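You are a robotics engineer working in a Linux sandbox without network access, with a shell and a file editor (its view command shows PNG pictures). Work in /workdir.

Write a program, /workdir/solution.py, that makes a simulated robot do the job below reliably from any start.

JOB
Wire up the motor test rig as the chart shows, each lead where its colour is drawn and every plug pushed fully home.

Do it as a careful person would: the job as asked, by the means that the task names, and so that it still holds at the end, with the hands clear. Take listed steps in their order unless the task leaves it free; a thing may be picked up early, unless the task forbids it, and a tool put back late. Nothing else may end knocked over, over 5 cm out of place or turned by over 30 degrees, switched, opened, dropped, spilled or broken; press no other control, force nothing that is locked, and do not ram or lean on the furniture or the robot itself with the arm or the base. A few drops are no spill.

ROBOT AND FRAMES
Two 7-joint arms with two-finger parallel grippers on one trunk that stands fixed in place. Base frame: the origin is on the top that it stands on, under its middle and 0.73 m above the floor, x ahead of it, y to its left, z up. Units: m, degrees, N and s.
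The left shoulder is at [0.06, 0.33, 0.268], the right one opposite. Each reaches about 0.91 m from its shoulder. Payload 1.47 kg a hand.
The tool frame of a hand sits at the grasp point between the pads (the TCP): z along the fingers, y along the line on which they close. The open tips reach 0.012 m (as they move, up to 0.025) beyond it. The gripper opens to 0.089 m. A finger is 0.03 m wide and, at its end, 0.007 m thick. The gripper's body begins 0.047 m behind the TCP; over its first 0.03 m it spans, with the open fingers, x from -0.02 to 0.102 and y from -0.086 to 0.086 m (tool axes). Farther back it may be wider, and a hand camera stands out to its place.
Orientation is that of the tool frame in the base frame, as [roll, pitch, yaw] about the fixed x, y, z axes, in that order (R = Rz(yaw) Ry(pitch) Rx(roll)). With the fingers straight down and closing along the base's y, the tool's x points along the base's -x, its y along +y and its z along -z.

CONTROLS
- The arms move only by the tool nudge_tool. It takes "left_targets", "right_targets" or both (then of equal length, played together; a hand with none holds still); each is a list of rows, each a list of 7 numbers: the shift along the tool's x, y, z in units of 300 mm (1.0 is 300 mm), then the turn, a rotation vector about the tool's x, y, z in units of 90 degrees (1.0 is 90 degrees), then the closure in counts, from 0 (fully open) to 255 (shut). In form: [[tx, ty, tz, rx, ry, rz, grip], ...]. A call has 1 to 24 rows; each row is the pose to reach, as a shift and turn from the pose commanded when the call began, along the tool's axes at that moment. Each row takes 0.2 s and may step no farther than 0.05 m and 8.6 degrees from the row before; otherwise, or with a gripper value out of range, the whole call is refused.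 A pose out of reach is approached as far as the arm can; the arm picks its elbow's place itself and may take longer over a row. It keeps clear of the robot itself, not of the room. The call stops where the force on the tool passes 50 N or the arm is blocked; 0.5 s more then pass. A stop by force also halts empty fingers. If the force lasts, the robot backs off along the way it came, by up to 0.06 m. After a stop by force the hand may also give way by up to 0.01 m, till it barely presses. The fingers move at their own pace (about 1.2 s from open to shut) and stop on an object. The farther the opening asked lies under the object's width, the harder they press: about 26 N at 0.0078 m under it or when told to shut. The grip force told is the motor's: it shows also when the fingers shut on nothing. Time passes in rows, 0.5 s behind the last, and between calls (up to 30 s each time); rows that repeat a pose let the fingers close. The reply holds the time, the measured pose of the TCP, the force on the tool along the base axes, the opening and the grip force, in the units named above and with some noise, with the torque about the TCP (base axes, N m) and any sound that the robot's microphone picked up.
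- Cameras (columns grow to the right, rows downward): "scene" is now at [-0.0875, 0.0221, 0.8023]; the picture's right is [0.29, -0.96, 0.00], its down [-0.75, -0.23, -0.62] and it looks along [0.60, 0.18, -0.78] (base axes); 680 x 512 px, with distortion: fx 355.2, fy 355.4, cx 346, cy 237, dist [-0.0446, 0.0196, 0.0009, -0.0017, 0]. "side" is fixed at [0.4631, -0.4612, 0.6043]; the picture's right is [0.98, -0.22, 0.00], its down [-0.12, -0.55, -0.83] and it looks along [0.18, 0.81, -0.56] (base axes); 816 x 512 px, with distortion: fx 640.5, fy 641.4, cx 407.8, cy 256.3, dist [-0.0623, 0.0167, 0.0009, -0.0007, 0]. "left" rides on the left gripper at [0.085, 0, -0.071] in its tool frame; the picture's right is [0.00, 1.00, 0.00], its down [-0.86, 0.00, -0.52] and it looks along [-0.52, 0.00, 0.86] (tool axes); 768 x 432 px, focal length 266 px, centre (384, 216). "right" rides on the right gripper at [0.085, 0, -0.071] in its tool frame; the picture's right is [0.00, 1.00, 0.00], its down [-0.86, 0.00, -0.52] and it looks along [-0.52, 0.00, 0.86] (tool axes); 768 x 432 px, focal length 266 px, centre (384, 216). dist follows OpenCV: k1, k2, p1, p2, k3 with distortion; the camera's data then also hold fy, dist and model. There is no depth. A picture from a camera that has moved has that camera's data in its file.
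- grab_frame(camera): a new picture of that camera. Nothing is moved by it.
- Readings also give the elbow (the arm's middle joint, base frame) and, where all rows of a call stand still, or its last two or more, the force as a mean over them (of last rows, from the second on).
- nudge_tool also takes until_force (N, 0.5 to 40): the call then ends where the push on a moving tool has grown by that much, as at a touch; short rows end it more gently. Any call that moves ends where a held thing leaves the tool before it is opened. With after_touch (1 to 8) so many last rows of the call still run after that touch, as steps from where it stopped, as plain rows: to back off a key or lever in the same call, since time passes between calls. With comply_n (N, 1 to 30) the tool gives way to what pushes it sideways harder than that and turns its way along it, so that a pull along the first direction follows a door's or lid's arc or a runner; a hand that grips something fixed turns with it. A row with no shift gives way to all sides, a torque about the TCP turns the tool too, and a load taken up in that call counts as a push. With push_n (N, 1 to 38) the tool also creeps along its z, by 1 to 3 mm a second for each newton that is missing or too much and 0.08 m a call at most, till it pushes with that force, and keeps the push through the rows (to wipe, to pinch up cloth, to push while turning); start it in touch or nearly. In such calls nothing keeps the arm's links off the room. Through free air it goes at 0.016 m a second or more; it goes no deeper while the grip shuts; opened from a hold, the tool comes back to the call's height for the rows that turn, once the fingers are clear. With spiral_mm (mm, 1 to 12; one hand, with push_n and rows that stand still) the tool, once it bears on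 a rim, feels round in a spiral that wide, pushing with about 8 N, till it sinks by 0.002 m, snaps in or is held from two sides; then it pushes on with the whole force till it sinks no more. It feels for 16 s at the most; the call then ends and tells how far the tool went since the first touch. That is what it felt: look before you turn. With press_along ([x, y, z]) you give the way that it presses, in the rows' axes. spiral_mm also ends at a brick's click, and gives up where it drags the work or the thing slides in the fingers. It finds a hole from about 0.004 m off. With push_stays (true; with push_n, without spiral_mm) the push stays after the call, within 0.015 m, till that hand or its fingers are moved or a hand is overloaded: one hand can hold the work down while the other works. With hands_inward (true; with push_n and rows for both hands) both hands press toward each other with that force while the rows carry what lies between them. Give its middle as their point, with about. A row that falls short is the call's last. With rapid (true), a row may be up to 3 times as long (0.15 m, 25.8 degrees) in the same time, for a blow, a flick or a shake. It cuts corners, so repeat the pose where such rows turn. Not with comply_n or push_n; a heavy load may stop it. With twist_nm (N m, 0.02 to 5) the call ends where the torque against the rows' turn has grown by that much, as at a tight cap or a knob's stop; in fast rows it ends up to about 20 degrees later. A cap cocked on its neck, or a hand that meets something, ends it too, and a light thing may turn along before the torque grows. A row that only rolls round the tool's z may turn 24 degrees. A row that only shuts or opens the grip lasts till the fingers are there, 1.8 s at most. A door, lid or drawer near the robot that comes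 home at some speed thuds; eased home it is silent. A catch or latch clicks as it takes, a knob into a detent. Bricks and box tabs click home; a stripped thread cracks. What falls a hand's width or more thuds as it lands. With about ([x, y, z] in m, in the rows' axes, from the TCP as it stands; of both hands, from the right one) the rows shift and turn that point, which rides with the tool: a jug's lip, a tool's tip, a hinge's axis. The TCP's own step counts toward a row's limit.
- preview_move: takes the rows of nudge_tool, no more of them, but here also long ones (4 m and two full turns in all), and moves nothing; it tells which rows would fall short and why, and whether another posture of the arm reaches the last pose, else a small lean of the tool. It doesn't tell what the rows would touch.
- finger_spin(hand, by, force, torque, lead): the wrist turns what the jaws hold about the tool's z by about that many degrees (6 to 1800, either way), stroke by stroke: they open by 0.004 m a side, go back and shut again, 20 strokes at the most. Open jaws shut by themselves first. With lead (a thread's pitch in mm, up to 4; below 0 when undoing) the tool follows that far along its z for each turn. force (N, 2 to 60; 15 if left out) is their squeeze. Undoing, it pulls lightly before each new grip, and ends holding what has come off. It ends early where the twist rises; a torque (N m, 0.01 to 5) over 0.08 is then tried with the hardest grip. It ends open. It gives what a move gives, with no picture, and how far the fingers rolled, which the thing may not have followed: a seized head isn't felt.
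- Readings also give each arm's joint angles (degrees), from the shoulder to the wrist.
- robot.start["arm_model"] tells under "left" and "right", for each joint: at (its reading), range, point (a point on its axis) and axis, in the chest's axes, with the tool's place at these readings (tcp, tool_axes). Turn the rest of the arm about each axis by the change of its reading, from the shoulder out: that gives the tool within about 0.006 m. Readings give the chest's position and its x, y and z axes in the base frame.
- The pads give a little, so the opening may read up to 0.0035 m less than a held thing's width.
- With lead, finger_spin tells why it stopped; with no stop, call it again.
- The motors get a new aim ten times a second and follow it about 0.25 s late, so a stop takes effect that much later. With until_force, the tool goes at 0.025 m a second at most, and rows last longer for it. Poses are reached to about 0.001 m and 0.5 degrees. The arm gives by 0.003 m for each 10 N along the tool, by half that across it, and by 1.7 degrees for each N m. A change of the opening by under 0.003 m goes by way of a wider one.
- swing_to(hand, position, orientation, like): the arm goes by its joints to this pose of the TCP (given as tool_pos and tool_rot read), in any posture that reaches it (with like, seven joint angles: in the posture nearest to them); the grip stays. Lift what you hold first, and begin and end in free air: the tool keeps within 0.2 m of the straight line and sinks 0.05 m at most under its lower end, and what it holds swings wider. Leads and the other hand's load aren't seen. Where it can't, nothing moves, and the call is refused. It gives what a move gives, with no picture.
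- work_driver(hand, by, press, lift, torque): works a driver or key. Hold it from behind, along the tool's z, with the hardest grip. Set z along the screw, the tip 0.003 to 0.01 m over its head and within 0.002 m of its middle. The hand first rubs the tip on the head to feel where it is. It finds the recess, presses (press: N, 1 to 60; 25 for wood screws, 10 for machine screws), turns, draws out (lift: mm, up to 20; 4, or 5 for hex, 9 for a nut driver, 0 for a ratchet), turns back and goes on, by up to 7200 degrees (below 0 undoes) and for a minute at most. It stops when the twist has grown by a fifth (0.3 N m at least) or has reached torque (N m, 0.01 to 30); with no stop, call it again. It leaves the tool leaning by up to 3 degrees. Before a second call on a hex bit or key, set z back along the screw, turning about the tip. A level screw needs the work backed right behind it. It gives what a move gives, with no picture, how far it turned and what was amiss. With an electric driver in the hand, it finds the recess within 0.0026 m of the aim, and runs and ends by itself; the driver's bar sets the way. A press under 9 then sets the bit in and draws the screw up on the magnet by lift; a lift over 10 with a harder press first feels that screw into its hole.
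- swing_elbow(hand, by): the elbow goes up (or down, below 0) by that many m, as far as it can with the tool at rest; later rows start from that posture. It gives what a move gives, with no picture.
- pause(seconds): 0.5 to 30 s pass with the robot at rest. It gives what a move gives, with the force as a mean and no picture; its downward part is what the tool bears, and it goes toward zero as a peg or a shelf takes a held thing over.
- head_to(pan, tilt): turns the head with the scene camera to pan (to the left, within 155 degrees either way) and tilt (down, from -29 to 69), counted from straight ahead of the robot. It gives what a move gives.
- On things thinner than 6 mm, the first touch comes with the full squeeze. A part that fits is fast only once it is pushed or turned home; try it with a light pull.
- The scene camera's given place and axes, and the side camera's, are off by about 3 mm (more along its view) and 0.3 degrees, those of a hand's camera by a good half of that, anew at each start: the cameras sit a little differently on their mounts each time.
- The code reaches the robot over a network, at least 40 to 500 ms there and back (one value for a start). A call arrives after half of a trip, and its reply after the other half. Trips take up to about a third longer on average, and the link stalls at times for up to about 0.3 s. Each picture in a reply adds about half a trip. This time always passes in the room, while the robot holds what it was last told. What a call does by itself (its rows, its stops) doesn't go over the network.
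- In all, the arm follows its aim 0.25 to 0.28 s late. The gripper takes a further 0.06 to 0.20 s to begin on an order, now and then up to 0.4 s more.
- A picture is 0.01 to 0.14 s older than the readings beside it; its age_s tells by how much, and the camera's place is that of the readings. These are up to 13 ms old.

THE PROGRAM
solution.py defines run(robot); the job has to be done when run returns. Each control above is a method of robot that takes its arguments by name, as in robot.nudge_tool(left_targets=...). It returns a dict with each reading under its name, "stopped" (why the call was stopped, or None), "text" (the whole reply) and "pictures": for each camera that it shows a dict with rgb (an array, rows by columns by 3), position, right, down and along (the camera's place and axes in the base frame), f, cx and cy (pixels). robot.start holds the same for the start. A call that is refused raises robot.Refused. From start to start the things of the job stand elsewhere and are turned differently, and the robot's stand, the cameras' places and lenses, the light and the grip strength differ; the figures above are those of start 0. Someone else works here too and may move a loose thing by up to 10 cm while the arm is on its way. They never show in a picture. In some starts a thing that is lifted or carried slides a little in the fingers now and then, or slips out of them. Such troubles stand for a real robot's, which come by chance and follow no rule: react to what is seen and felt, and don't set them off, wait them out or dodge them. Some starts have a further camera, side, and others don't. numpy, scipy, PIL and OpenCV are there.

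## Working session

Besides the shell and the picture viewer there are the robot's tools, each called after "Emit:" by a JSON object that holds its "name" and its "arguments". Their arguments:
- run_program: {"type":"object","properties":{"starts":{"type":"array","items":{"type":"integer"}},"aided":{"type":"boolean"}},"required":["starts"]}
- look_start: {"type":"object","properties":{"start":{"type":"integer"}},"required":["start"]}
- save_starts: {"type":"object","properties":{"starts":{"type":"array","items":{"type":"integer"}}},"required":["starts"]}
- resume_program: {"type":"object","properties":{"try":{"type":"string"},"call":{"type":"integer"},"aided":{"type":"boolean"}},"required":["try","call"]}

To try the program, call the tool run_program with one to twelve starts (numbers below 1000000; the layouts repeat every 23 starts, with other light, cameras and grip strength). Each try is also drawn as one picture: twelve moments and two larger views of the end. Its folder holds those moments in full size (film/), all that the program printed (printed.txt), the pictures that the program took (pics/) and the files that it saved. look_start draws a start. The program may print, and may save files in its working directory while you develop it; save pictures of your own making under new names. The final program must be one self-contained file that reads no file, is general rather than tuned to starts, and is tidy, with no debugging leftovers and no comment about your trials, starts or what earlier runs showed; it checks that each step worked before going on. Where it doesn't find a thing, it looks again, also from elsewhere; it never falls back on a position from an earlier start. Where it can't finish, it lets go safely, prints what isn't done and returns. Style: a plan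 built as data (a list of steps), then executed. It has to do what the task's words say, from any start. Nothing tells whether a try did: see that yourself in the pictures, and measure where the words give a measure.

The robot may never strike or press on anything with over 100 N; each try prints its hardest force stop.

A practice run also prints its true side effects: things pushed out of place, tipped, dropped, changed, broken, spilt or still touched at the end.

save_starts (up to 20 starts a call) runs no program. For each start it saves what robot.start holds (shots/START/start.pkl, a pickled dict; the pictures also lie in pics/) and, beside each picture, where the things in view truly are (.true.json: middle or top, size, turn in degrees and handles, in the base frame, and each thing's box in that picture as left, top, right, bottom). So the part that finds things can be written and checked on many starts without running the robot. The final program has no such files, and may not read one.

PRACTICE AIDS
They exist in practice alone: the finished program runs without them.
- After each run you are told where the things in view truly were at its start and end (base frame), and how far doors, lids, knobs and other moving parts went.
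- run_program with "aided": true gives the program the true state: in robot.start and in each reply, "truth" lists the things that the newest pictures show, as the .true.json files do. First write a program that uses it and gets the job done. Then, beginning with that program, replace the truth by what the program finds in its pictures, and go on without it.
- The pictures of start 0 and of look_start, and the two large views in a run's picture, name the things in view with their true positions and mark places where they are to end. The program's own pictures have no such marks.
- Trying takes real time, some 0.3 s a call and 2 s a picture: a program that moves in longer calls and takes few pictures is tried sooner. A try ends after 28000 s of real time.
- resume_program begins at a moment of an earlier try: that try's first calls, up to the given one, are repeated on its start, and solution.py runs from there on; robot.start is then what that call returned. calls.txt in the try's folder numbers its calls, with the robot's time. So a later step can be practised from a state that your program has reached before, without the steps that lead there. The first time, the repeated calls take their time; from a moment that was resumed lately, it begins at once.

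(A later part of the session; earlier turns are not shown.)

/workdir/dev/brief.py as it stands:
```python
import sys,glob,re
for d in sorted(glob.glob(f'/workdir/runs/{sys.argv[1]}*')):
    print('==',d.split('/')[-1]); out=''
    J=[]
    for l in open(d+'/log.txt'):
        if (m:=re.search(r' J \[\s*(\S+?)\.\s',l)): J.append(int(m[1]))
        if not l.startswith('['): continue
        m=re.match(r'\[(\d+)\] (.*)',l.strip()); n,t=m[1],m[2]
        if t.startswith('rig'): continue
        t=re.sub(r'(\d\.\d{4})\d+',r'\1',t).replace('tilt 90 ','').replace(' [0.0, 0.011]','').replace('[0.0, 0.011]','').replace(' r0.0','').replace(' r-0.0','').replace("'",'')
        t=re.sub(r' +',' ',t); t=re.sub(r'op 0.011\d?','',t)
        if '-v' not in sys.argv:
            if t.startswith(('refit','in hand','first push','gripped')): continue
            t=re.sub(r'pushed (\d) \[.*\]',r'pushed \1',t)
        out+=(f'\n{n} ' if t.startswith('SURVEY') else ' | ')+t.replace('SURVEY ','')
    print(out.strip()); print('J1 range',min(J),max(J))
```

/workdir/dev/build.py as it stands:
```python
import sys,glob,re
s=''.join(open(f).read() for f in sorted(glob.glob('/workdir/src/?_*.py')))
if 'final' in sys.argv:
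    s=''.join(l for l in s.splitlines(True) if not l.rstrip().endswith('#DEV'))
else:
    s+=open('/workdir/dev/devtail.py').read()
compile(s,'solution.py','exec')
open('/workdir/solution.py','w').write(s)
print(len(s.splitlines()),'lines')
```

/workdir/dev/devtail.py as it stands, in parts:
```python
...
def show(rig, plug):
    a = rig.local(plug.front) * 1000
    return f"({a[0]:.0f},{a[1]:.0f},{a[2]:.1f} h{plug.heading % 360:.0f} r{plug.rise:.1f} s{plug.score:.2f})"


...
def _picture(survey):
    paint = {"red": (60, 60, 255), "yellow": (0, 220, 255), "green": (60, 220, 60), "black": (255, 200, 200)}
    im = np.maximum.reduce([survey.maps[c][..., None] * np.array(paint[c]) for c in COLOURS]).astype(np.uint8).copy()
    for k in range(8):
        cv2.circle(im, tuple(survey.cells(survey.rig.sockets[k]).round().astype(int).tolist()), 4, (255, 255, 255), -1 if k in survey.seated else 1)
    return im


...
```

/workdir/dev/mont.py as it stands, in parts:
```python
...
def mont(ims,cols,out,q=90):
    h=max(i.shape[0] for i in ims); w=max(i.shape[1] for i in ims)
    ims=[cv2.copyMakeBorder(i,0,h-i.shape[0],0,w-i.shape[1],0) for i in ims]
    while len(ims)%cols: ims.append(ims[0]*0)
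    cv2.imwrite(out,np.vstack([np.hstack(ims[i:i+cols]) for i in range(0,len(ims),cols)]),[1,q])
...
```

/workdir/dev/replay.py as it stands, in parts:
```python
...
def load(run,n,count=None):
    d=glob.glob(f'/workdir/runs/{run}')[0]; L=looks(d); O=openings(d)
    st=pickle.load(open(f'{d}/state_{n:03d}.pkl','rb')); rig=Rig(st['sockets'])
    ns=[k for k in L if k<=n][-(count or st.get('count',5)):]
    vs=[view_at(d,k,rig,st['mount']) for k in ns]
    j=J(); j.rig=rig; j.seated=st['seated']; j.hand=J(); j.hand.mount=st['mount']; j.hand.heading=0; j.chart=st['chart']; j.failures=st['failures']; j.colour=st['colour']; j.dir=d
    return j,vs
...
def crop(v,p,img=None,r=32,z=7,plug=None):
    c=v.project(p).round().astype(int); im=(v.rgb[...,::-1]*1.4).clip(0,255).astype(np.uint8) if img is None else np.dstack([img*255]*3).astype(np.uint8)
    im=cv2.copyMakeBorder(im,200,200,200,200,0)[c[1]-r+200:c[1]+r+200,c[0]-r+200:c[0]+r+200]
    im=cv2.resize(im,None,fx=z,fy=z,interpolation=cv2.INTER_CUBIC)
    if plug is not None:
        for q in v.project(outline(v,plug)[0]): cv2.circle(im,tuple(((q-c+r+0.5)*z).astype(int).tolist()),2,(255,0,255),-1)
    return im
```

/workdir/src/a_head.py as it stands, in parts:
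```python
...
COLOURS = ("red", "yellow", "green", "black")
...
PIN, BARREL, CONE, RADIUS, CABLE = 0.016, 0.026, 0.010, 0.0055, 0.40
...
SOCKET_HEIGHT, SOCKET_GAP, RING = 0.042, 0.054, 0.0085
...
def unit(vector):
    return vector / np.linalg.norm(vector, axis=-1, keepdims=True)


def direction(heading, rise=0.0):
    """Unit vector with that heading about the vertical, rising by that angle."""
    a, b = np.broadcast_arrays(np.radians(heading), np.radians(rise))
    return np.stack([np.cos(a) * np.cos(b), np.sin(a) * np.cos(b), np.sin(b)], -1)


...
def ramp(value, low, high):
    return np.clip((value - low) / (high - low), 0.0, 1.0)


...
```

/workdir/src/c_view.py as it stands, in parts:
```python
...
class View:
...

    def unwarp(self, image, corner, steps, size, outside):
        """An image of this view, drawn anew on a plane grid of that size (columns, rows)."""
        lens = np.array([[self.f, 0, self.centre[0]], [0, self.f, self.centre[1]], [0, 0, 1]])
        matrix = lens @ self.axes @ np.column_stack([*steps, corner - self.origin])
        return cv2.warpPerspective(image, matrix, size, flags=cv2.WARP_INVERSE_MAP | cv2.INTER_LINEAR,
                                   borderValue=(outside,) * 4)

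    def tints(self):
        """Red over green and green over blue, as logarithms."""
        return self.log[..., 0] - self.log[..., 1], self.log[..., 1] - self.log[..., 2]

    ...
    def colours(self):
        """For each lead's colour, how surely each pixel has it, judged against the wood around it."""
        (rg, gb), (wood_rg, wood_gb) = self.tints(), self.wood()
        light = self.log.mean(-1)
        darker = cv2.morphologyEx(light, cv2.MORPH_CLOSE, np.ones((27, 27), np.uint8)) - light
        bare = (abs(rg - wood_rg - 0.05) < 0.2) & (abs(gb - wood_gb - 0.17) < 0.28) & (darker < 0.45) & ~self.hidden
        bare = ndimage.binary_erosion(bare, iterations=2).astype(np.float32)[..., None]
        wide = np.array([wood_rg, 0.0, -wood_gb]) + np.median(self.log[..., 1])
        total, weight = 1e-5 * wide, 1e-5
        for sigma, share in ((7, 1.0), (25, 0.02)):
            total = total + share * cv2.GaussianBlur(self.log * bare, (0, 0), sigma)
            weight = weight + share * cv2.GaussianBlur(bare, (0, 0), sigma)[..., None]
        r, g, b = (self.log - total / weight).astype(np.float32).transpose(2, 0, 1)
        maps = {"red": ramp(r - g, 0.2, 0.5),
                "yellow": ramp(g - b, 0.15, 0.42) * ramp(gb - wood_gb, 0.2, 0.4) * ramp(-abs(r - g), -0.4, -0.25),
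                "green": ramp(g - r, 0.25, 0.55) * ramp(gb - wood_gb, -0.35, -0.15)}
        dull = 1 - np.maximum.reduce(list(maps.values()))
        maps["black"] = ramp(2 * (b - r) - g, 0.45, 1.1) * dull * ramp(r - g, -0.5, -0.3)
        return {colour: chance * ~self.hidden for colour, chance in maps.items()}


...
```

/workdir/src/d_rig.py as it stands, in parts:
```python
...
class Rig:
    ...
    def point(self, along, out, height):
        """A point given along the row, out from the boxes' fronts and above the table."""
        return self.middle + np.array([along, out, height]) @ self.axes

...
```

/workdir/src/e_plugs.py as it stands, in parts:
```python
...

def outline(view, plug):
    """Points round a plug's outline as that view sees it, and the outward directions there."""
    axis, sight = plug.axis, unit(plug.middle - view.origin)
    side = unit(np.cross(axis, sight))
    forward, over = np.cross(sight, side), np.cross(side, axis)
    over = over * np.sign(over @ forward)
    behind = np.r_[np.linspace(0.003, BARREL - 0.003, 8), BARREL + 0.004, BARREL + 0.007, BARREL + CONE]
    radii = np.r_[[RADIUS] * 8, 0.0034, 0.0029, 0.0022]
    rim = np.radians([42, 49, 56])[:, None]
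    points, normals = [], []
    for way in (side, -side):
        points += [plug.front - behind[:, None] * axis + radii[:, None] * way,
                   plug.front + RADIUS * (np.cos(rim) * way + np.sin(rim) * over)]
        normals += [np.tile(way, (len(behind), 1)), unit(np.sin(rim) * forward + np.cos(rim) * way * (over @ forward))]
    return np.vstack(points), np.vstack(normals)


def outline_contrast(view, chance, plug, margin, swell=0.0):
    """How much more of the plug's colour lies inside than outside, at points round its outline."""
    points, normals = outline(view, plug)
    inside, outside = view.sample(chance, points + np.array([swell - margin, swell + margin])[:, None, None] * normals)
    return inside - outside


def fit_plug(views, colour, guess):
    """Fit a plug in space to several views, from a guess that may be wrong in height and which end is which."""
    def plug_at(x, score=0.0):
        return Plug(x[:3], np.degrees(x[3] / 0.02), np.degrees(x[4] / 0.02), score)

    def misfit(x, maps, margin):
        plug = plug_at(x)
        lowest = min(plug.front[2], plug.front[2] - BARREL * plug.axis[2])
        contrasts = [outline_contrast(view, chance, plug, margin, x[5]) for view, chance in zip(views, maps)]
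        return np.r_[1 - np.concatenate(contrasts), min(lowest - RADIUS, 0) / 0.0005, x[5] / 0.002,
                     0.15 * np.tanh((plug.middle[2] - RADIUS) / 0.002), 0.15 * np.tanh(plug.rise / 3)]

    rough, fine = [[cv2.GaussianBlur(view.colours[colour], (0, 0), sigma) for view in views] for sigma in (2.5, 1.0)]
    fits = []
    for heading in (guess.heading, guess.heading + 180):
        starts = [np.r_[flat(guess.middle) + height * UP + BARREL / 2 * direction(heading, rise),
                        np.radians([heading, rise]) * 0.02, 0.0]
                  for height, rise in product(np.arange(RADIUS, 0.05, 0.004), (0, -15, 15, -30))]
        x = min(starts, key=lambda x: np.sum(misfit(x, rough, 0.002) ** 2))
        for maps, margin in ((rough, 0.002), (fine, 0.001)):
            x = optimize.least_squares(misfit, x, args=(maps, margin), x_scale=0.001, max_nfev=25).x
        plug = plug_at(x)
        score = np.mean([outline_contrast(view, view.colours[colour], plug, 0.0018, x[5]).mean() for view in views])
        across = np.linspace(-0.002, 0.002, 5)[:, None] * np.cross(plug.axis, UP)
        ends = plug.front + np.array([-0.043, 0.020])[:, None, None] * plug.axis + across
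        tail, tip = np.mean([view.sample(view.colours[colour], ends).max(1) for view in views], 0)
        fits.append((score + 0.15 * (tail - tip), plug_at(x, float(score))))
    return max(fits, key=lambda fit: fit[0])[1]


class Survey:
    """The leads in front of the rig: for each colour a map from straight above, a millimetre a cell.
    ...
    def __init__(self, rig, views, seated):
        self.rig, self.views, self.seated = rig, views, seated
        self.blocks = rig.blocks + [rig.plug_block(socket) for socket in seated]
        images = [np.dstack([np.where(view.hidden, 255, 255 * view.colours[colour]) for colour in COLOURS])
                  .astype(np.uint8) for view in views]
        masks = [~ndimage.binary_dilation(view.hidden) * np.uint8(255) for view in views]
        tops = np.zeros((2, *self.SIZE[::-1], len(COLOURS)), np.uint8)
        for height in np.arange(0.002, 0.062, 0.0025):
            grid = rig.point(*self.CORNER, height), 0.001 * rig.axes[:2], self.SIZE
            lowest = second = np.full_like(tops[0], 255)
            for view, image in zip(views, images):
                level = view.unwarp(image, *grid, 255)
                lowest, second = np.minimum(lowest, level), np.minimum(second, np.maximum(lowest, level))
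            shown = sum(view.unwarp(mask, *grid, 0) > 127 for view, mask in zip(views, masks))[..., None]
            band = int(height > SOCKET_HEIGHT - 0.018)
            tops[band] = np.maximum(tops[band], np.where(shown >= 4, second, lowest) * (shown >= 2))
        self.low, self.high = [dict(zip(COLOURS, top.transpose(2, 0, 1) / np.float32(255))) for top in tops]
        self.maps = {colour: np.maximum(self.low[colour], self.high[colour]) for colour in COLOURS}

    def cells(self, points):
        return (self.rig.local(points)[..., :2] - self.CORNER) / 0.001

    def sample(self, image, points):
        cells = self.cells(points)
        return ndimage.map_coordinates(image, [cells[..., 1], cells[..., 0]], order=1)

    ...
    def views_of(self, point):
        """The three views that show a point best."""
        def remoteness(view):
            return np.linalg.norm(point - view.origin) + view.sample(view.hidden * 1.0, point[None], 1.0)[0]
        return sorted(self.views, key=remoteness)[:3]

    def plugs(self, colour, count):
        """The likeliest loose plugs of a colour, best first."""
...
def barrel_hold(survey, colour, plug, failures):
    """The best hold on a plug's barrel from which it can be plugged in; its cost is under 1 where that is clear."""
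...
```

```bash
cd /workdir; ls runs; cat dev/t_survey.py dev/t_maps.py dev/mont.py dev/cam.py
```

```text
002_start1
004_start0
005_start0
006_start0
007_start0
008_start0
009_start0
009_start14
009_start17
009_start22
009_start3
009_start8
010_start0
010_start14
010_start3
010_start8
011_start0
012_start0
012_start14
012_start3
012_start8
import sys,glob,time,json,os; sys.path.insert(0,'/workdir/dev')
from cam import loadpic
from pics import looks
os.chdir('/tmp'); exec(open('/workdir/solution.py').read())
d='/workdir/runs/010_start0'; L=looks(d)
V=[View(loadpic(L[n]),0.089) for n in (5,7,9,11,13,15,17)]
rig,mount=measure_sockets(find_rig(V[0]),V[1:])
vs=[View(loadpic(L[n]),o,mount) for n,o in ((51,.089),(53,.0215),(55,.0215),(57,.0215),(60,.089))]
for v in vs: v.solids=[rig.solid(b) for b in rig.blocks]
t=time.time(); [v.colours for v in vs]; print(time.time()-t)
S=Survey(rig,vs,{5}); print(time.time()-t)
ps=S.plugs('green',1); print(time.time()-t,[show(rig,p) for p in ps])
hs=[barrel_hold(S,'green',p,[]) for p in ps]; print(hs)
class J: pass
j=J(); j.rig=rig; j.seated={5}; j.hand=J(); j.hand.mount=mount; j.hand.heading=0; j.chart=None; j.failures=[]
log_survey(j,S,'green',hs)
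dr=best_drag(S,'green',ps[0],rig.sockets[5],[]); print(time.time()-t)
log_drag(j,S,'green',dr); print(open('log.txt').read())
cv2.imwrite('/workdir/view/a.jpg',_STATE['im'])
import sys,glob,time; sys.path.insert(0,'dev')
from cam import loadpic
from mont import mont
exec(''.join(open(f'src/{n}.py').read() for n in ('a_head','c_view','d_rig')))
def viz(v):
    c=v.colours; o=np.zeros(v.rgb.shape,np.float32)
    for k,col in dict(red=(0,0,255),yellow=(0,255,255),green=(0,255,0),black=(255,255,255)).items(): o+=c[k][...,None]*np.array(col)
    im=(255*(v.rgb[:,:,::-1]/255)**.7).astype(np.uint8).copy()
    cv2.drawContours(im,cv2.findContours(v.hand.astype(np.uint8),0,1)[0],-1,(255,0,255),1)
    return [im,o.clip(0,255).astype(np.uint8)]
if __name__=='__main__':
    ims=[]
    for f,w in (('runs/005_start0/pics/017_left.png',.026),('runs/005_start0/pics/019_left.png',.026),(sorted(glob.glob('runs/009_start17/pics/*left.png'))[-1],.089),(sorted(glob.glob('runs/009_start22/pics/*left.png'))[4],.089)):
        ims+=viz(View(loadpic(f),w))
    mont(ims,2,'view/a.jpg')
import sys,cv2,numpy as np
def mont(ims,cols,out,q=90):
    h=max(i.shape[0] for i in ims); w=max(i.shape[1] for i in ims)
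    ims=[cv2.copyMakeBorder(i,0,h-i.shape[0],0,w-i.shape[1],0) for i in ims]
    while len(ims)%cols: ims.append(ims[0]*0)
    cv2.imwrite(out,np.vstack([np.hstack(ims[i:i+cols]) for i in range(0,len(ims),cols)]),[1,q])
if __name__=='__main__':
    mont([cv2.imread(f) for f in sys.argv[2:]],int(sys.argv[1]),'/workdir/view/a.jpg')
import json,cv2,numpy as np
def loadpic(f):
    d=json.load(open(f[:-4]+'.json'))
    for k in ('position','right','down','along','dist'):
        if k in d: d[k]=np.array(d[k])
    d['rgb']=cv2.imread(f)[:,:,::-1].copy()
    return d
def ray(c,u,v):
    d=c['along']+c['right']*(u-c['cx'])/c['f']+c['down']*(v-c['cy'])/c['f']; return d/np.linalg.norm(d)
def proj(c,P):
    d=np.asarray(P)-c['position']; z=d@c['along']
    return np.stack([c['cx']+c['f']*(d@c['right'])/z,c['cy']+c['f']*(d@c['down'])/z],-1)
def tri(obs):
    A=np.zeros((3,3));b=np.zeros(3)
    for c,u,v in obs:
        d=ray(c,u,v); M=np.eye(3)-np.outer(d,d); A+=M; b+=M@c['position']
    P=np.linalg.solve(A,b)
    return P,[np.round(proj(c,P)-[u,v],1).tolist() for c,u,v in obs]
def onz(c,u,v,z):
    d=ray(c,u,v); return c['position']+d*(z-c['position'][2])/d[2]
def ray(c,u,v):
    if 'dist' in c:
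        K=np.array([[c['f'],0,c['cx']],[0,c['fy'],c['cy']],[0,0,1]])
        x,y=cv2.undistortPoints(np.array([[[u,v]]],float),K,c['dist'])[0,0]
    else: x,y=(u-c['cx'])/c['f'],(v-c['cy'])/c['f']
    d=c['along']+c['right']*x+c['down']*y; return d/np.linalg.norm(d)
```

View /workdir/start0/pics/000_scene.png

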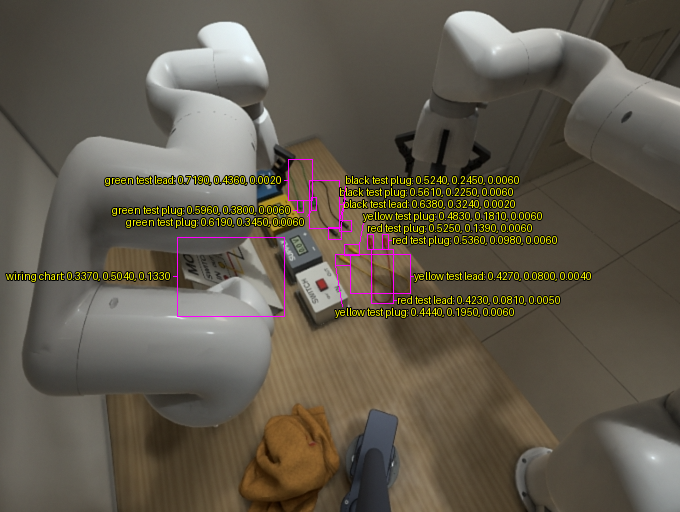

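```bash
cd /workdir; python3 dev/brief.py 012; ls runs/012_start0 runs/012_start3; python3 dev/mont.py 2 $(for s in 0 3 8 14; do ls runs/012_start$s/map_*.png | sed -n '1p;$p'; done)
```

```text
== 012_start0
35 green [] [(111,37,8.2 h215 r6.0 s1.00) c10.0, (102,78,9.4 h215 r8.7 s0.99) c2.4] | DRAG [227. 104.] h213 gap 0.012 c2.3 to [227. 152.] h238 c3.3
59 green [] [(110,36,8.5 h213 r6.6 s1.00) c10.1, (116,99,7.0 h185 r2.1 s0.99) c1.9] | DRAG [219. 156.] h223 gap 0.012 c2.2 to [219. 180.] h248 c2.9
83 green [] [(108,145,8.2 h198 r6.0 s1.00) c3.6, (111,34,6.4 h205 r-0.9 s1.00) c10.7] | DRAG [166. 172.] h205 gap 0.012 c1.2 to [166. 172.] h230 c1.5
109 green [] [(102,178,7.9 h230 r3.9 s1.00) c0.0, (111,34,6.4 h205 r-0.9 s0.99) c10.7]
J1 range -54 18
== 012_start14
39 green [] [(-41,177,6.0 h240 r-0.1 s1.00) c0.0, (-52,136,5.7 h240 r-0.1 s1.00) c0.0]
J1 range -45 21
== 012_start3
40 green [] [(114,75,8.6 h242 r6.5 s1.00) c10.4, (103,35,9.8 h243 r9.5 s0.99) c10.1] | DRAG [135. 68.] h62 gap 0.019 c1.2 to [147. 92.] h37 c1.6
62 green [] [(103,35,8.7 h242 r5.4 s1.00) c10.0, (126,90,7.1 h222 r2.2 s1.00) c0.0]
J1 range -43 17
== 012_start8
35 green [] [(45,65,5.7 h229 r-0.9 s1.00) c10.0, (49,107,6.2 h229 r-1.2 s1.00) c2.9] | DRAG [156. 102.] h46 gap 0.012 c2.0 to [228. 174.] h46 c3.0 | TROUBLE green the left hand cant reach its place
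64 green [] [(46,65,6.1 h227 r-0.9 s1.00) c10.0, (107,134,8.0 h213 r3.5 s1.00) c1.5] | DRAG [126. 65.] h222 gap 0.012 c1.5 to [138. 89.] h222 c1.8
88 green [] [(58,83,6.2 h221 r-0.7 s1.00) c0.0, (108,134,8.2 h212 r4.5 s0.99) c2.0]
J1 range -83 20
runs/012_start0:
calls.txt
film
film.png
log.txt
map_035.png
map_059.png
map_083.png
map_109.png
pics
printed.txt
solution.py
state_035.pkl
state_059.pkl
state_083.pkl
state_109.pkl

runs/012_start3:
calls.txt
film
film.png
log.txt
map_040.png
map_062.png
pics
printed.txt
solution.py
state_040.pkl
state_062.pkl
```

View /workdir/view/a.jpg

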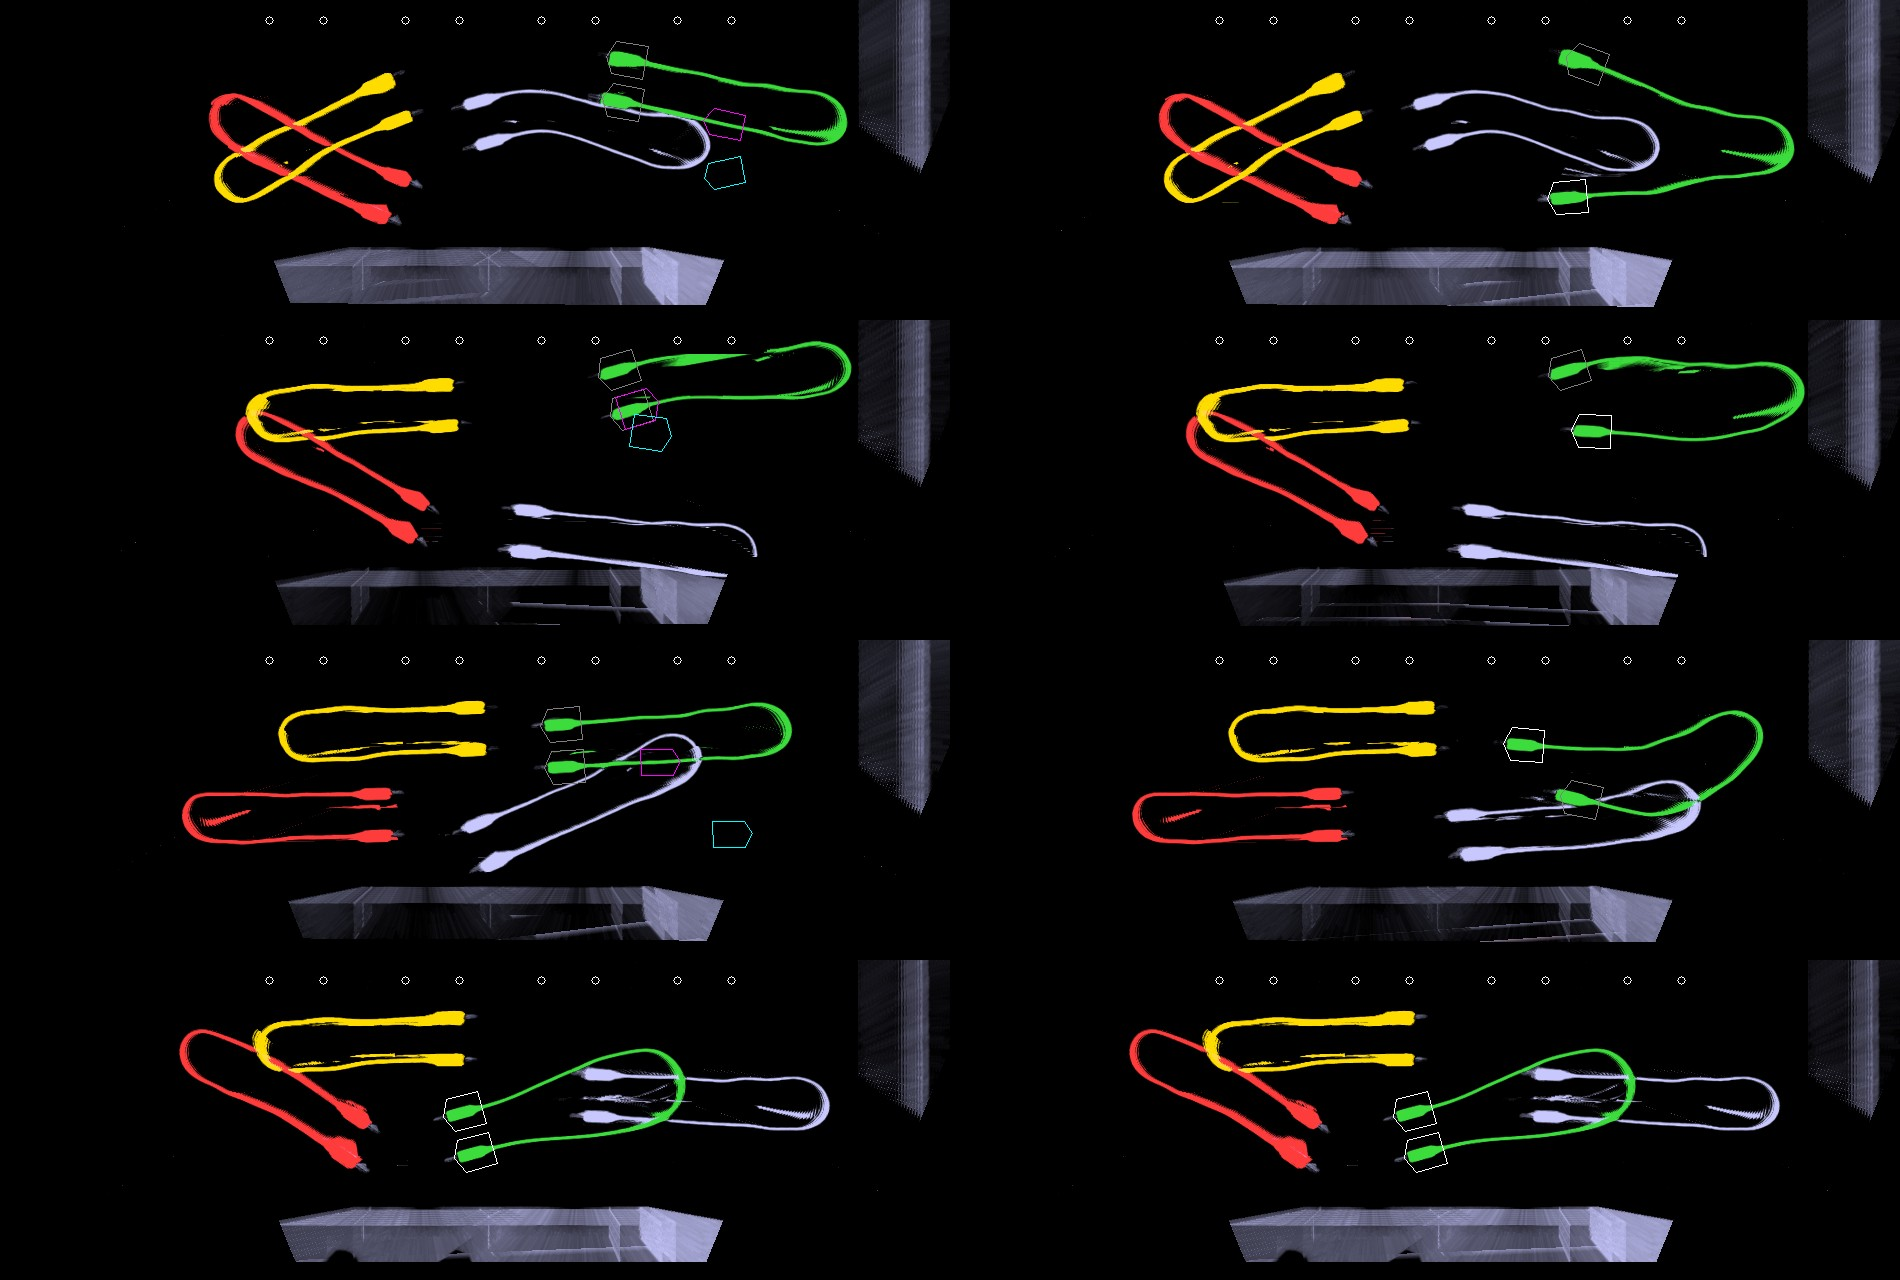

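```bash
cd /workdir; python3 - <<'E'
import re
s=open('src/c_view.py').read()
s=s.replace('''        maps["black"] = ramp(2 * (b - r) - g, 0.45, 1.1) * dull * ramp(r - g, -0.5, -0.3)
''','''        black = 2 * (b - r) - g
        black -= cv2.morphologyEx(black, cv2.MORPH_OPEN, np.ones((37, 37), np.uint8)).clip(0)
        maps["black"] = ramp(black, 0.45, 1.1) * dull * ramp(r - g, -0.5, -0.3)
''')
open('src/c_view.py','w').write(s)
s=open('src/e_plugs.py').read()
a=s.index('        images = [np.dstack([np.where(view.hidden'); b=s.index('        self.low, self.high =')
s=s[:a]+'''        colours = [np.dstack([255 * view.colours[colour] for colour in COLOURS]).astype(np.uint8) for view in views]
        leads = [np.maximum(image.max(-1), 255 * ndimage.binary_dilation(view.hidden)).astype(np.uint8)
                 for view, image in zip(views, colours)]
        tops = np.zeros((2, *self.SIZE[::-1], len(COLOURS)), np.uint8)
        for height in np.arange(0.002, 0.062, 0.0025):
            grid = rig.point(*self.CORNER, height), 0.001 * rig.axes[:2], self.SIZE
            taken = np.minimum.reduce([view.unwarp(image, *grid, 255) for view, image in zip(views, leads)])
            where = np.nonzero(taken > 20)
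            votes = sum(view.unwarp(image, *grid, 0)[where] / 255 for view, image in zip(views, colours))
            share = ramp(votes, 1.0, 1.7) * ramp(votes / (votes.sum(-1, keepdims=True) + 0.01), 0.5, 0.65)
            band = tops[int(height > SOCKET_HEIGHT - 0.018)]
            band[where] = np.maximum(band[where], taken[where][:, None] * share)
'''+s[b:]
open('src/e_plugs.py','w').write(s)
E
python3 dev/build.py
cat > dev/t_sv.py <<'E'
exec(open('/workdir/dev/replay.py').read())
ims=[]
for a in sys.argv[2:]:
    run,n=a.split(':'); j,vs=load(run,int(n)); t=time.time()
    S=Survey(j.rig,vs,j.seated); print(round(time.time()-t,1),end=' ')
    ims.append(_picture(S)[:290,130:900])
mont(ims,int(sys.argv[1]),'/workdir/view/a.jpg')
E
python3 dev/t_sv.py 2 012_start0:35 012_start0:109 012_start3:40 012_start8:35 012_start8:88 012_start14:39
```

```text
1071 lines
3.2 3.1 3.3 3.5 2.7 2.6 
```

View /workdir/view/a.jpg

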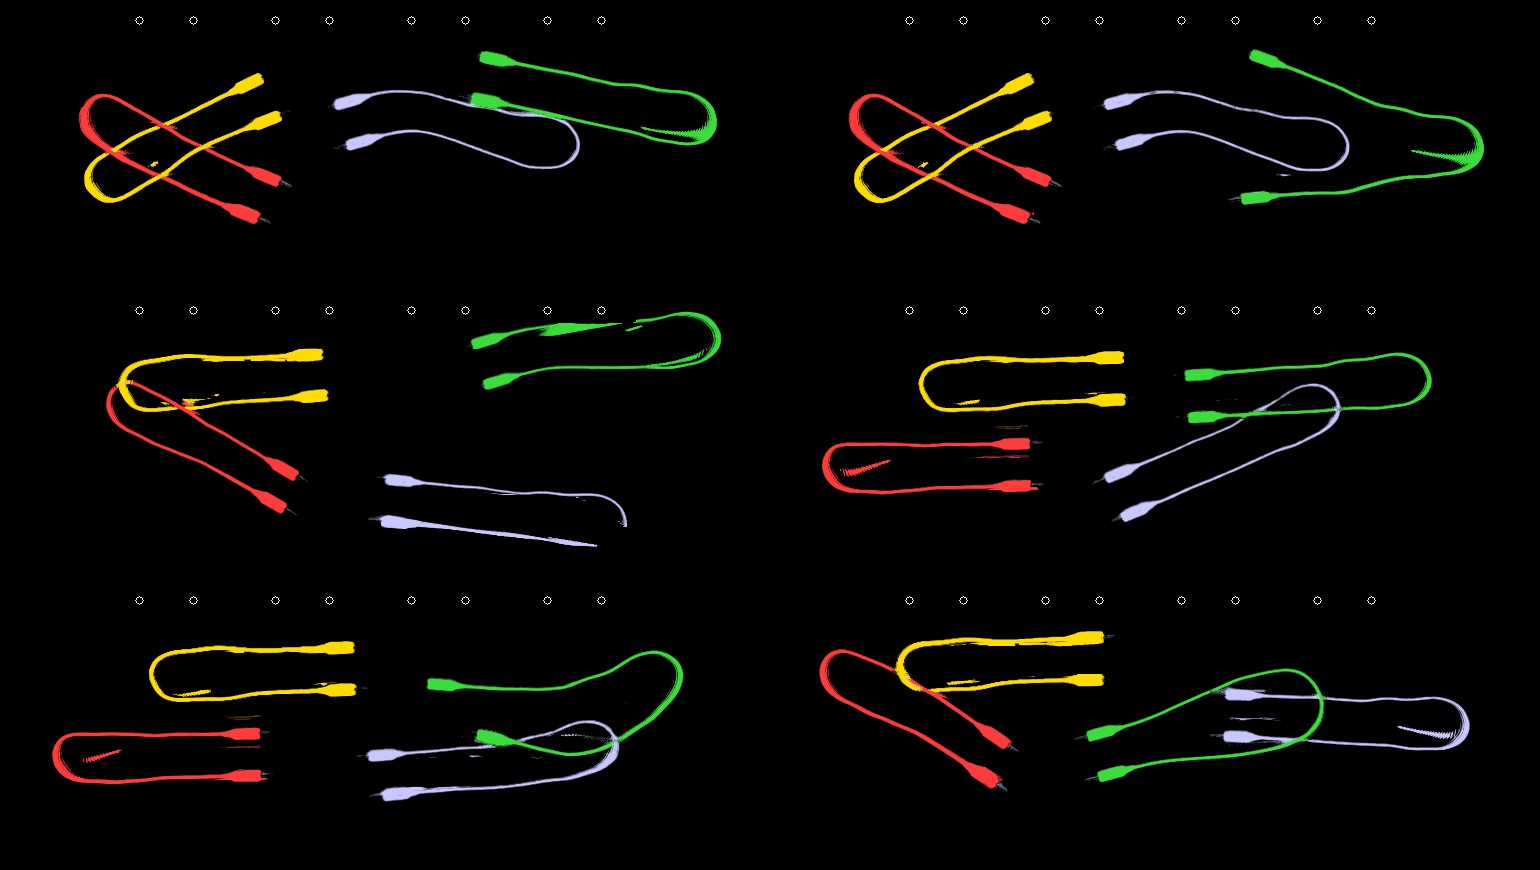

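```bash
cd /workdir; python3 - <<'E'
s=open('src/c_view.py').read()
a=s.index('    def unwarp('); b=s.index('    def tints(')
s=s[:a]+'''    def mapping(self, corner, steps):
        """The matrix that takes the cells of a plane grid to this view's pixels."""
        lens = np.array([[self.f, 0, self.centre[0]], [0, self.f, self.centre[1]], [0, 0, 1]])
        return lens @ self.axes @ np.column_stack([*steps, corner - self.origin])

'''+s[b:]
open('src/c_view.py','w').write(s)
s=open('src/e_plugs.py').read()
a=s.index('        colours = [np.dstack([255'); b=s.index('    def cells(')
s=s[:a]+'''        colours = [np.dstack([255 * view.colours[colour] for colour in COLOURS]).astype(np.uint8) for view in views]
        leads = [np.maximum(image.max(-1), 255 * ndimage.binary_dilation(view.hidden)).astype(np.uint8)
                 for view, image in zip(views, colours)]
        layers = []
        for heights in (np.arange(0.002, 0.01, 0.0025), np.arange(0.012, 0.025, 0.0025), np.arange(0.027, 0.062, 0.0025)):
            layer, explained = np.zeros((*self.SIZE[::-1], len(COLOURS)), np.uint8), [0] * len(views)
            for height in heights:
                matrices = [view.mapping(rig.point(*self.CORNER, height), 0.001 * rig.axes[:2]) for view in views]
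                level = self.level(matrices, leads, colours)
                layer = np.maximum(layer, level)
                if not layers:
                    explained = [np.maximum(mask, cv2.warpPerspective(level, matrix, image.shape[1::-1]))
                                 for mask, matrix, image in zip(explained, matrices, leads)]
            if not layers:
                colours = [image * (cv2.dilate(mask, np.ones((3, 3), np.uint8)) < 128)
                           for image, mask in zip(colours, explained)]
            layers.append(layer / np.float32(255))
        self.low, self.high = [dict(zip(COLOURS, top.transpose(2, 0, 1))) for top in (np.maximum(*layers[:2]), layers[2])]
        self.maps = {colour: np.maximum(self.low[colour], self.high[colour]) for colour in COLOURS}

    def level(self, matrices, leads, colours):
        """One level plane's cells: how surely each colour takes them up."""
        def drawn(images, outside):
            return [cv2.warpPerspective(image, matrix, self.SIZE, flags=cv2.WARP_INVERSE_MAP | cv2.INTER_LINEAR,
                                        borderValue=(outside,) * 4) for image, matrix in zip(images, matrices)]

        taken = np.minimum.reduce(drawn(leads, 255))
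        where = np.nonzero(taken > 20)
        votes = sum(image[where] / 255 for image in drawn(colours, 0))
        share = ramp(votes, 1.0, 1.7) * ramp(votes / (votes.sum(-1, keepdims=True) + 0.01), 0.5, 0.65)
        level = np.zeros((*taken.shape, len(COLOURS)), np.uint8)
        level[where] = taken[where][:, None] * share
        return level

'''+s[b:]
open('src/e_plugs.py','w').write(s)
E
python3 dev/build.py; python3 dev/t_sv.py 2 012_start0:35 012_start0:109 012_start3:40 012_start8:35 012_start8:88 012_start14:39
```

```text
1088 lines
3.1 3.3 2.8 3.3 2.6 2.6 
```

View /workdir/view/a.jpg

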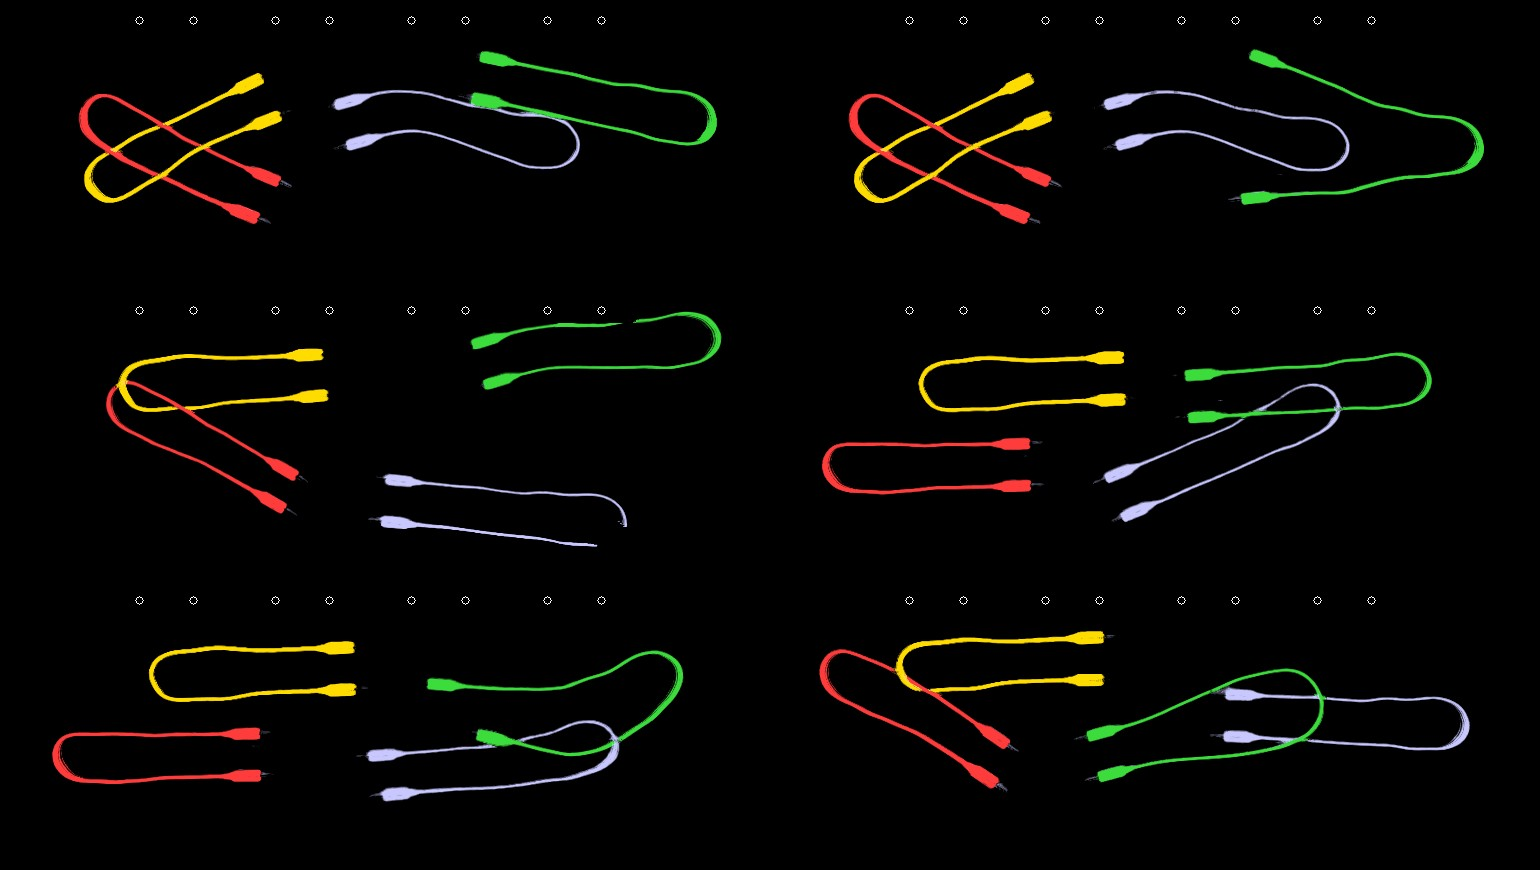

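```bash
cd /workdir; python3 - <<'E'
s=open('src/e_plugs.py').read()
a=s.index('def outline(view'); b=s.index('def outline_contrast')
s=s[:a]+'''def outline(view, plug, with_rim):
    """Points round a plug's outline as that view sees it, and the outward directions there."""
    axis, sight = plug.axis, unit(plug.middle - view.origin)
    side = unit(np.cross(axis, sight))
    forward, over = np.cross(sight, side), np.cross(side, axis)
    over = over * np.sign(over @ forward)
    behind = np.r_[np.linspace(0.004, BARREL - 0.003, 8), BARREL + 0.004, BARREL + 0.007, BARREL + CONE]
    radii = np.r_[[RADIUS] * 8, 0.0034, 0.0029, 0.0022]
    rim = np.radians([42, 49, 56] if with_rim else [])[:, None]
    points, normals = [], []
    for way in (side, -side):
        points += [plug.front - behind[:, None] * axis + radii[:, None] * way,
                   plug.front + RADIUS * (np.cos(rim) * way + np.sin(rim) * over)]
        normals += [np.tile(way, (len(behind), 1)), unit(np.sin(rim) * forward + np.cos(rim) * way * (over @ forward))]
    return np.vstack(points), np.vstack(normals)


def outline_contrast(view, chance, plug, margin, swell=0.0, with_rim=True):
    """How much more of the plug's colour lies inside than outside, at points round its outline."""
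    points, normals = outline(view, plug, with_rim)
    inside, outside = view.sample(chance, points + np.array([swell - margin, swell + margin])[:, None, None] * normals)
    return inside - outside


'''+s[s.index('def fit_plug'):]
s=s.replace('''        contrasts = [outline_contrast(view, chance, plug, margin, x[5]) for view, chance in zip(views, maps)]
''','''        contrasts = [outline_contrast(view, chance, plug, margin, x[5], rim) for view, chance, rim in zip(views, maps, rims)]
''')
s=s.replace('''    for heading in (guess.heading, guess.heading + 180):
''','''    for heading in (guess.heading, guess.heading + 180):
        behind = np.array([unit(guess.middle - view.origin) @ direction(heading) for view in views])
        rims = behind >= min(behind.max(), -0.2)
''')
open('src/e_plugs.py','w').write(s)
E
python3 dev/build.py; ls runs/012_start0/pics | head -8; cat runs/012_start0/printed.txt | head -40 | cut -c1-250
cat > dev/t_fit.py <<'E'
exec(open('/workdir/dev/replay.py').read())
for a in sys.argv[1:]:
    run,n=a.split(':'); j,vs=load(run,int(n)); t=time.time()
    S=Survey(j.rig,vs,j.seated)
    print(a)
    for c in COLOURS:
        ps=S.plugs(c,2); print(' ',c,[show(j.rig,p)+f' c{barrel_hold(S,c,p,[]).cost:.1f}' for p in ps])
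    print(round(time.time()-t,1))
E
python3 dev/t_fit.py 012_start0:35 012_start3:40 012_start8:35 012_start14:39
```

```text
1090 lines
000_left.json
000_left.png
000_right.json
000_right.png
000_scene.json
000_scene.png
000_side.json
000_side.png
Traceback (most recent call last):
  File "solution.py", line 976, in run
    job.wire(colour)
    ~~~~~~~~^^^^^^^^
  File "solution.py", line 872, in wire
    self.plug_in(survey, colour, hold, sockets[-1] if on_left else sockets[0])
    ~~~~~~~~~~~~^^^^^^^^^^^^^^^^^^^^^^^^^^^^^^^^^^^^^^^^^^^^^^^^^^^^^^^^^^^^^^
  File "solution.py", line 938, in plug_in
    hand.look(); log("in hand", in_hand(hand, colour), "believed", grip * 1000)  #DEV
                                ~~~~~~~^^^^^^^^^^^^^^
  File "solution.py", line 1038, in in_hand
    return f"{np.round((t['centre'] - hand.position) @ hand.axes * 1000, 1)} tilt {t['tilt']} op {hand.opening}"
                       ~~~~~~~~~~~~~~~~~~~~~~~~~~~~~~^~~~~~~~~~~
ValueError: matmul: Input operand 1 does not have enough dimensions (has 0, gufunc core with signature (n?,k),(k,m?)->(n?,m?) requires 1)
012_start0:35
  red ['(-113,198,7.6 h24 r3.4 s1.00) c0.0', '(-92,161,8.4 h23 r6.1 s1.00) c0.0']
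  yellow ['(-109,57,5.6 h72 r-1.1 s0.99) c0.0', '(-91,95,6.1 h66 r-1.1 s0.99) c0.0']
  green ['(110,36,5.9 h214 r0.4 s0.97) c10.0', '(102,78,6.1 h214 r1.2 s0.95) c2.2']
  black ['(-24,125,5.3 h241 r-0.0 s0.94) c0.0', '(-35,85,5.4 h241 r0.0 s0.92) c10.0']
20.5
012_start3:40
  red ['(-74,166,5.4 h14 r0.0 s1.00) c0.0', '(-86,199,5.5 h15 r-0.0 s1.00) c0.0']
  yellow ['(-44,84,5.6 h50 r0.3 s1.00) c0.0', '(-49,44,6.3 h48 r-1.0 s1.00) c10.0']
  green ['(114,75,5.8 h242 r-0.1 s0.99) c10.0', '(102,35,9.3 h243 r8.4 s0.99) c10.0']
  black ['(15,169,5.2 h219 r0.0 s0.89) c0.0', '(12,210,5.2 h218 r-0.0 s0.76) c0.0']
17.5
012_start8:35
  red ['(-110,175,5.4 h46 r0.0 s1.00) c0.0', '(-111,133,5.4 h46 r0.0 s1.00) c0.0']
  yellow ['(-18,47,5.5 h47 r-0.0 s1.00) c10.0', '(-16,89,5.4 h47 r0.0 s0.97) c0.0']
  green ['(45,65,5.6 h229 r-0.7 s1.00) c10.0', '(48,107,6.0 h229 r-1.1 s1.00) c1.2']
  black ['(-34,168,5.3 h247 r-0.0 s0.87) c0.0', '(-18,206,5.1 h248 r-0.0 s0.84) c0.0']
18.2
012_start14:39
  red ['(-145,184,5.8 h11 r0.5 s1.00) c0.0', '(-134,144,6.1 h11 r0.4 s1.00) c0.0']
  yellow ['(-38,79,5.8 h45 r0.6 s1.00) c0.0', '(-39,37,11.5 h47 r13.7 s0.89) c11.3']
  green ['(-42,177,5.8 h240 r-0.4 s1.00) c0.0', '(-53,136,5.5 h240 r-0.1 s1.00) c0.0']
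  black ['(84,135,5.3 h223 r0.0 s0.89) c2.9', '(85,93,5.4 h221 r0.2 s0.88) c1.4']
17.6
```

```bash
cd /workdir; sed -i 's/outline(v,plug)\[0\]/outline(v,plug,True)[0]/' dev/replay.py; cat > dev/t_crop.py <<'E'
exec(open('/workdir/dev/replay.py').read())
ims=[]
for a in sys.argv[1:]:
    run,n,c,k=a.split(':'); j,vs=load(run,int(n))
    S=Survey(j.rig,vs,j.seated); p=S.plugs(c,2)[int(k)]; print(show(j.rig,p))
    V=S.views_of(p.middle); print([vs.index(v) for v in V],[round(float(unit(p.middle-v.origin)@p.axis),2) for v in V])
    ims+=[crop(v,p.middle,r=32,z=4,plug=p) for v in V]+[crop(v,p.middle,v.colours[c]*0.7+v.hidden*0.3,r=32,z=4,plug=p) for v in V]
mont(ims,6,'/workdir/view/a.jpg')
E
python3 dev/t_crop.py 012_start0:35:red:1 012_start3:40:green:1 012_start14:39:yellow:1 012_start3:40:black:1
```

```text
(-92,161,8.4 h23 r6.1 s1.00)
[4, 3, 2] [-0.25, 0.24, -0.31]
(102,35,9.3 h243 r8.4 s0.99)
[1, 2, 0] [-0.0, -0.57, -0.41]
(-39,37,11.5 h47 r13.7 s0.89)
[2, 3, 4] [-0.42, 0.19, -0.09]
(12,210,5.2 h218 r-0.0 s0.76)
[0, 4, 2] [0.21, -0.42, -0.15]
```

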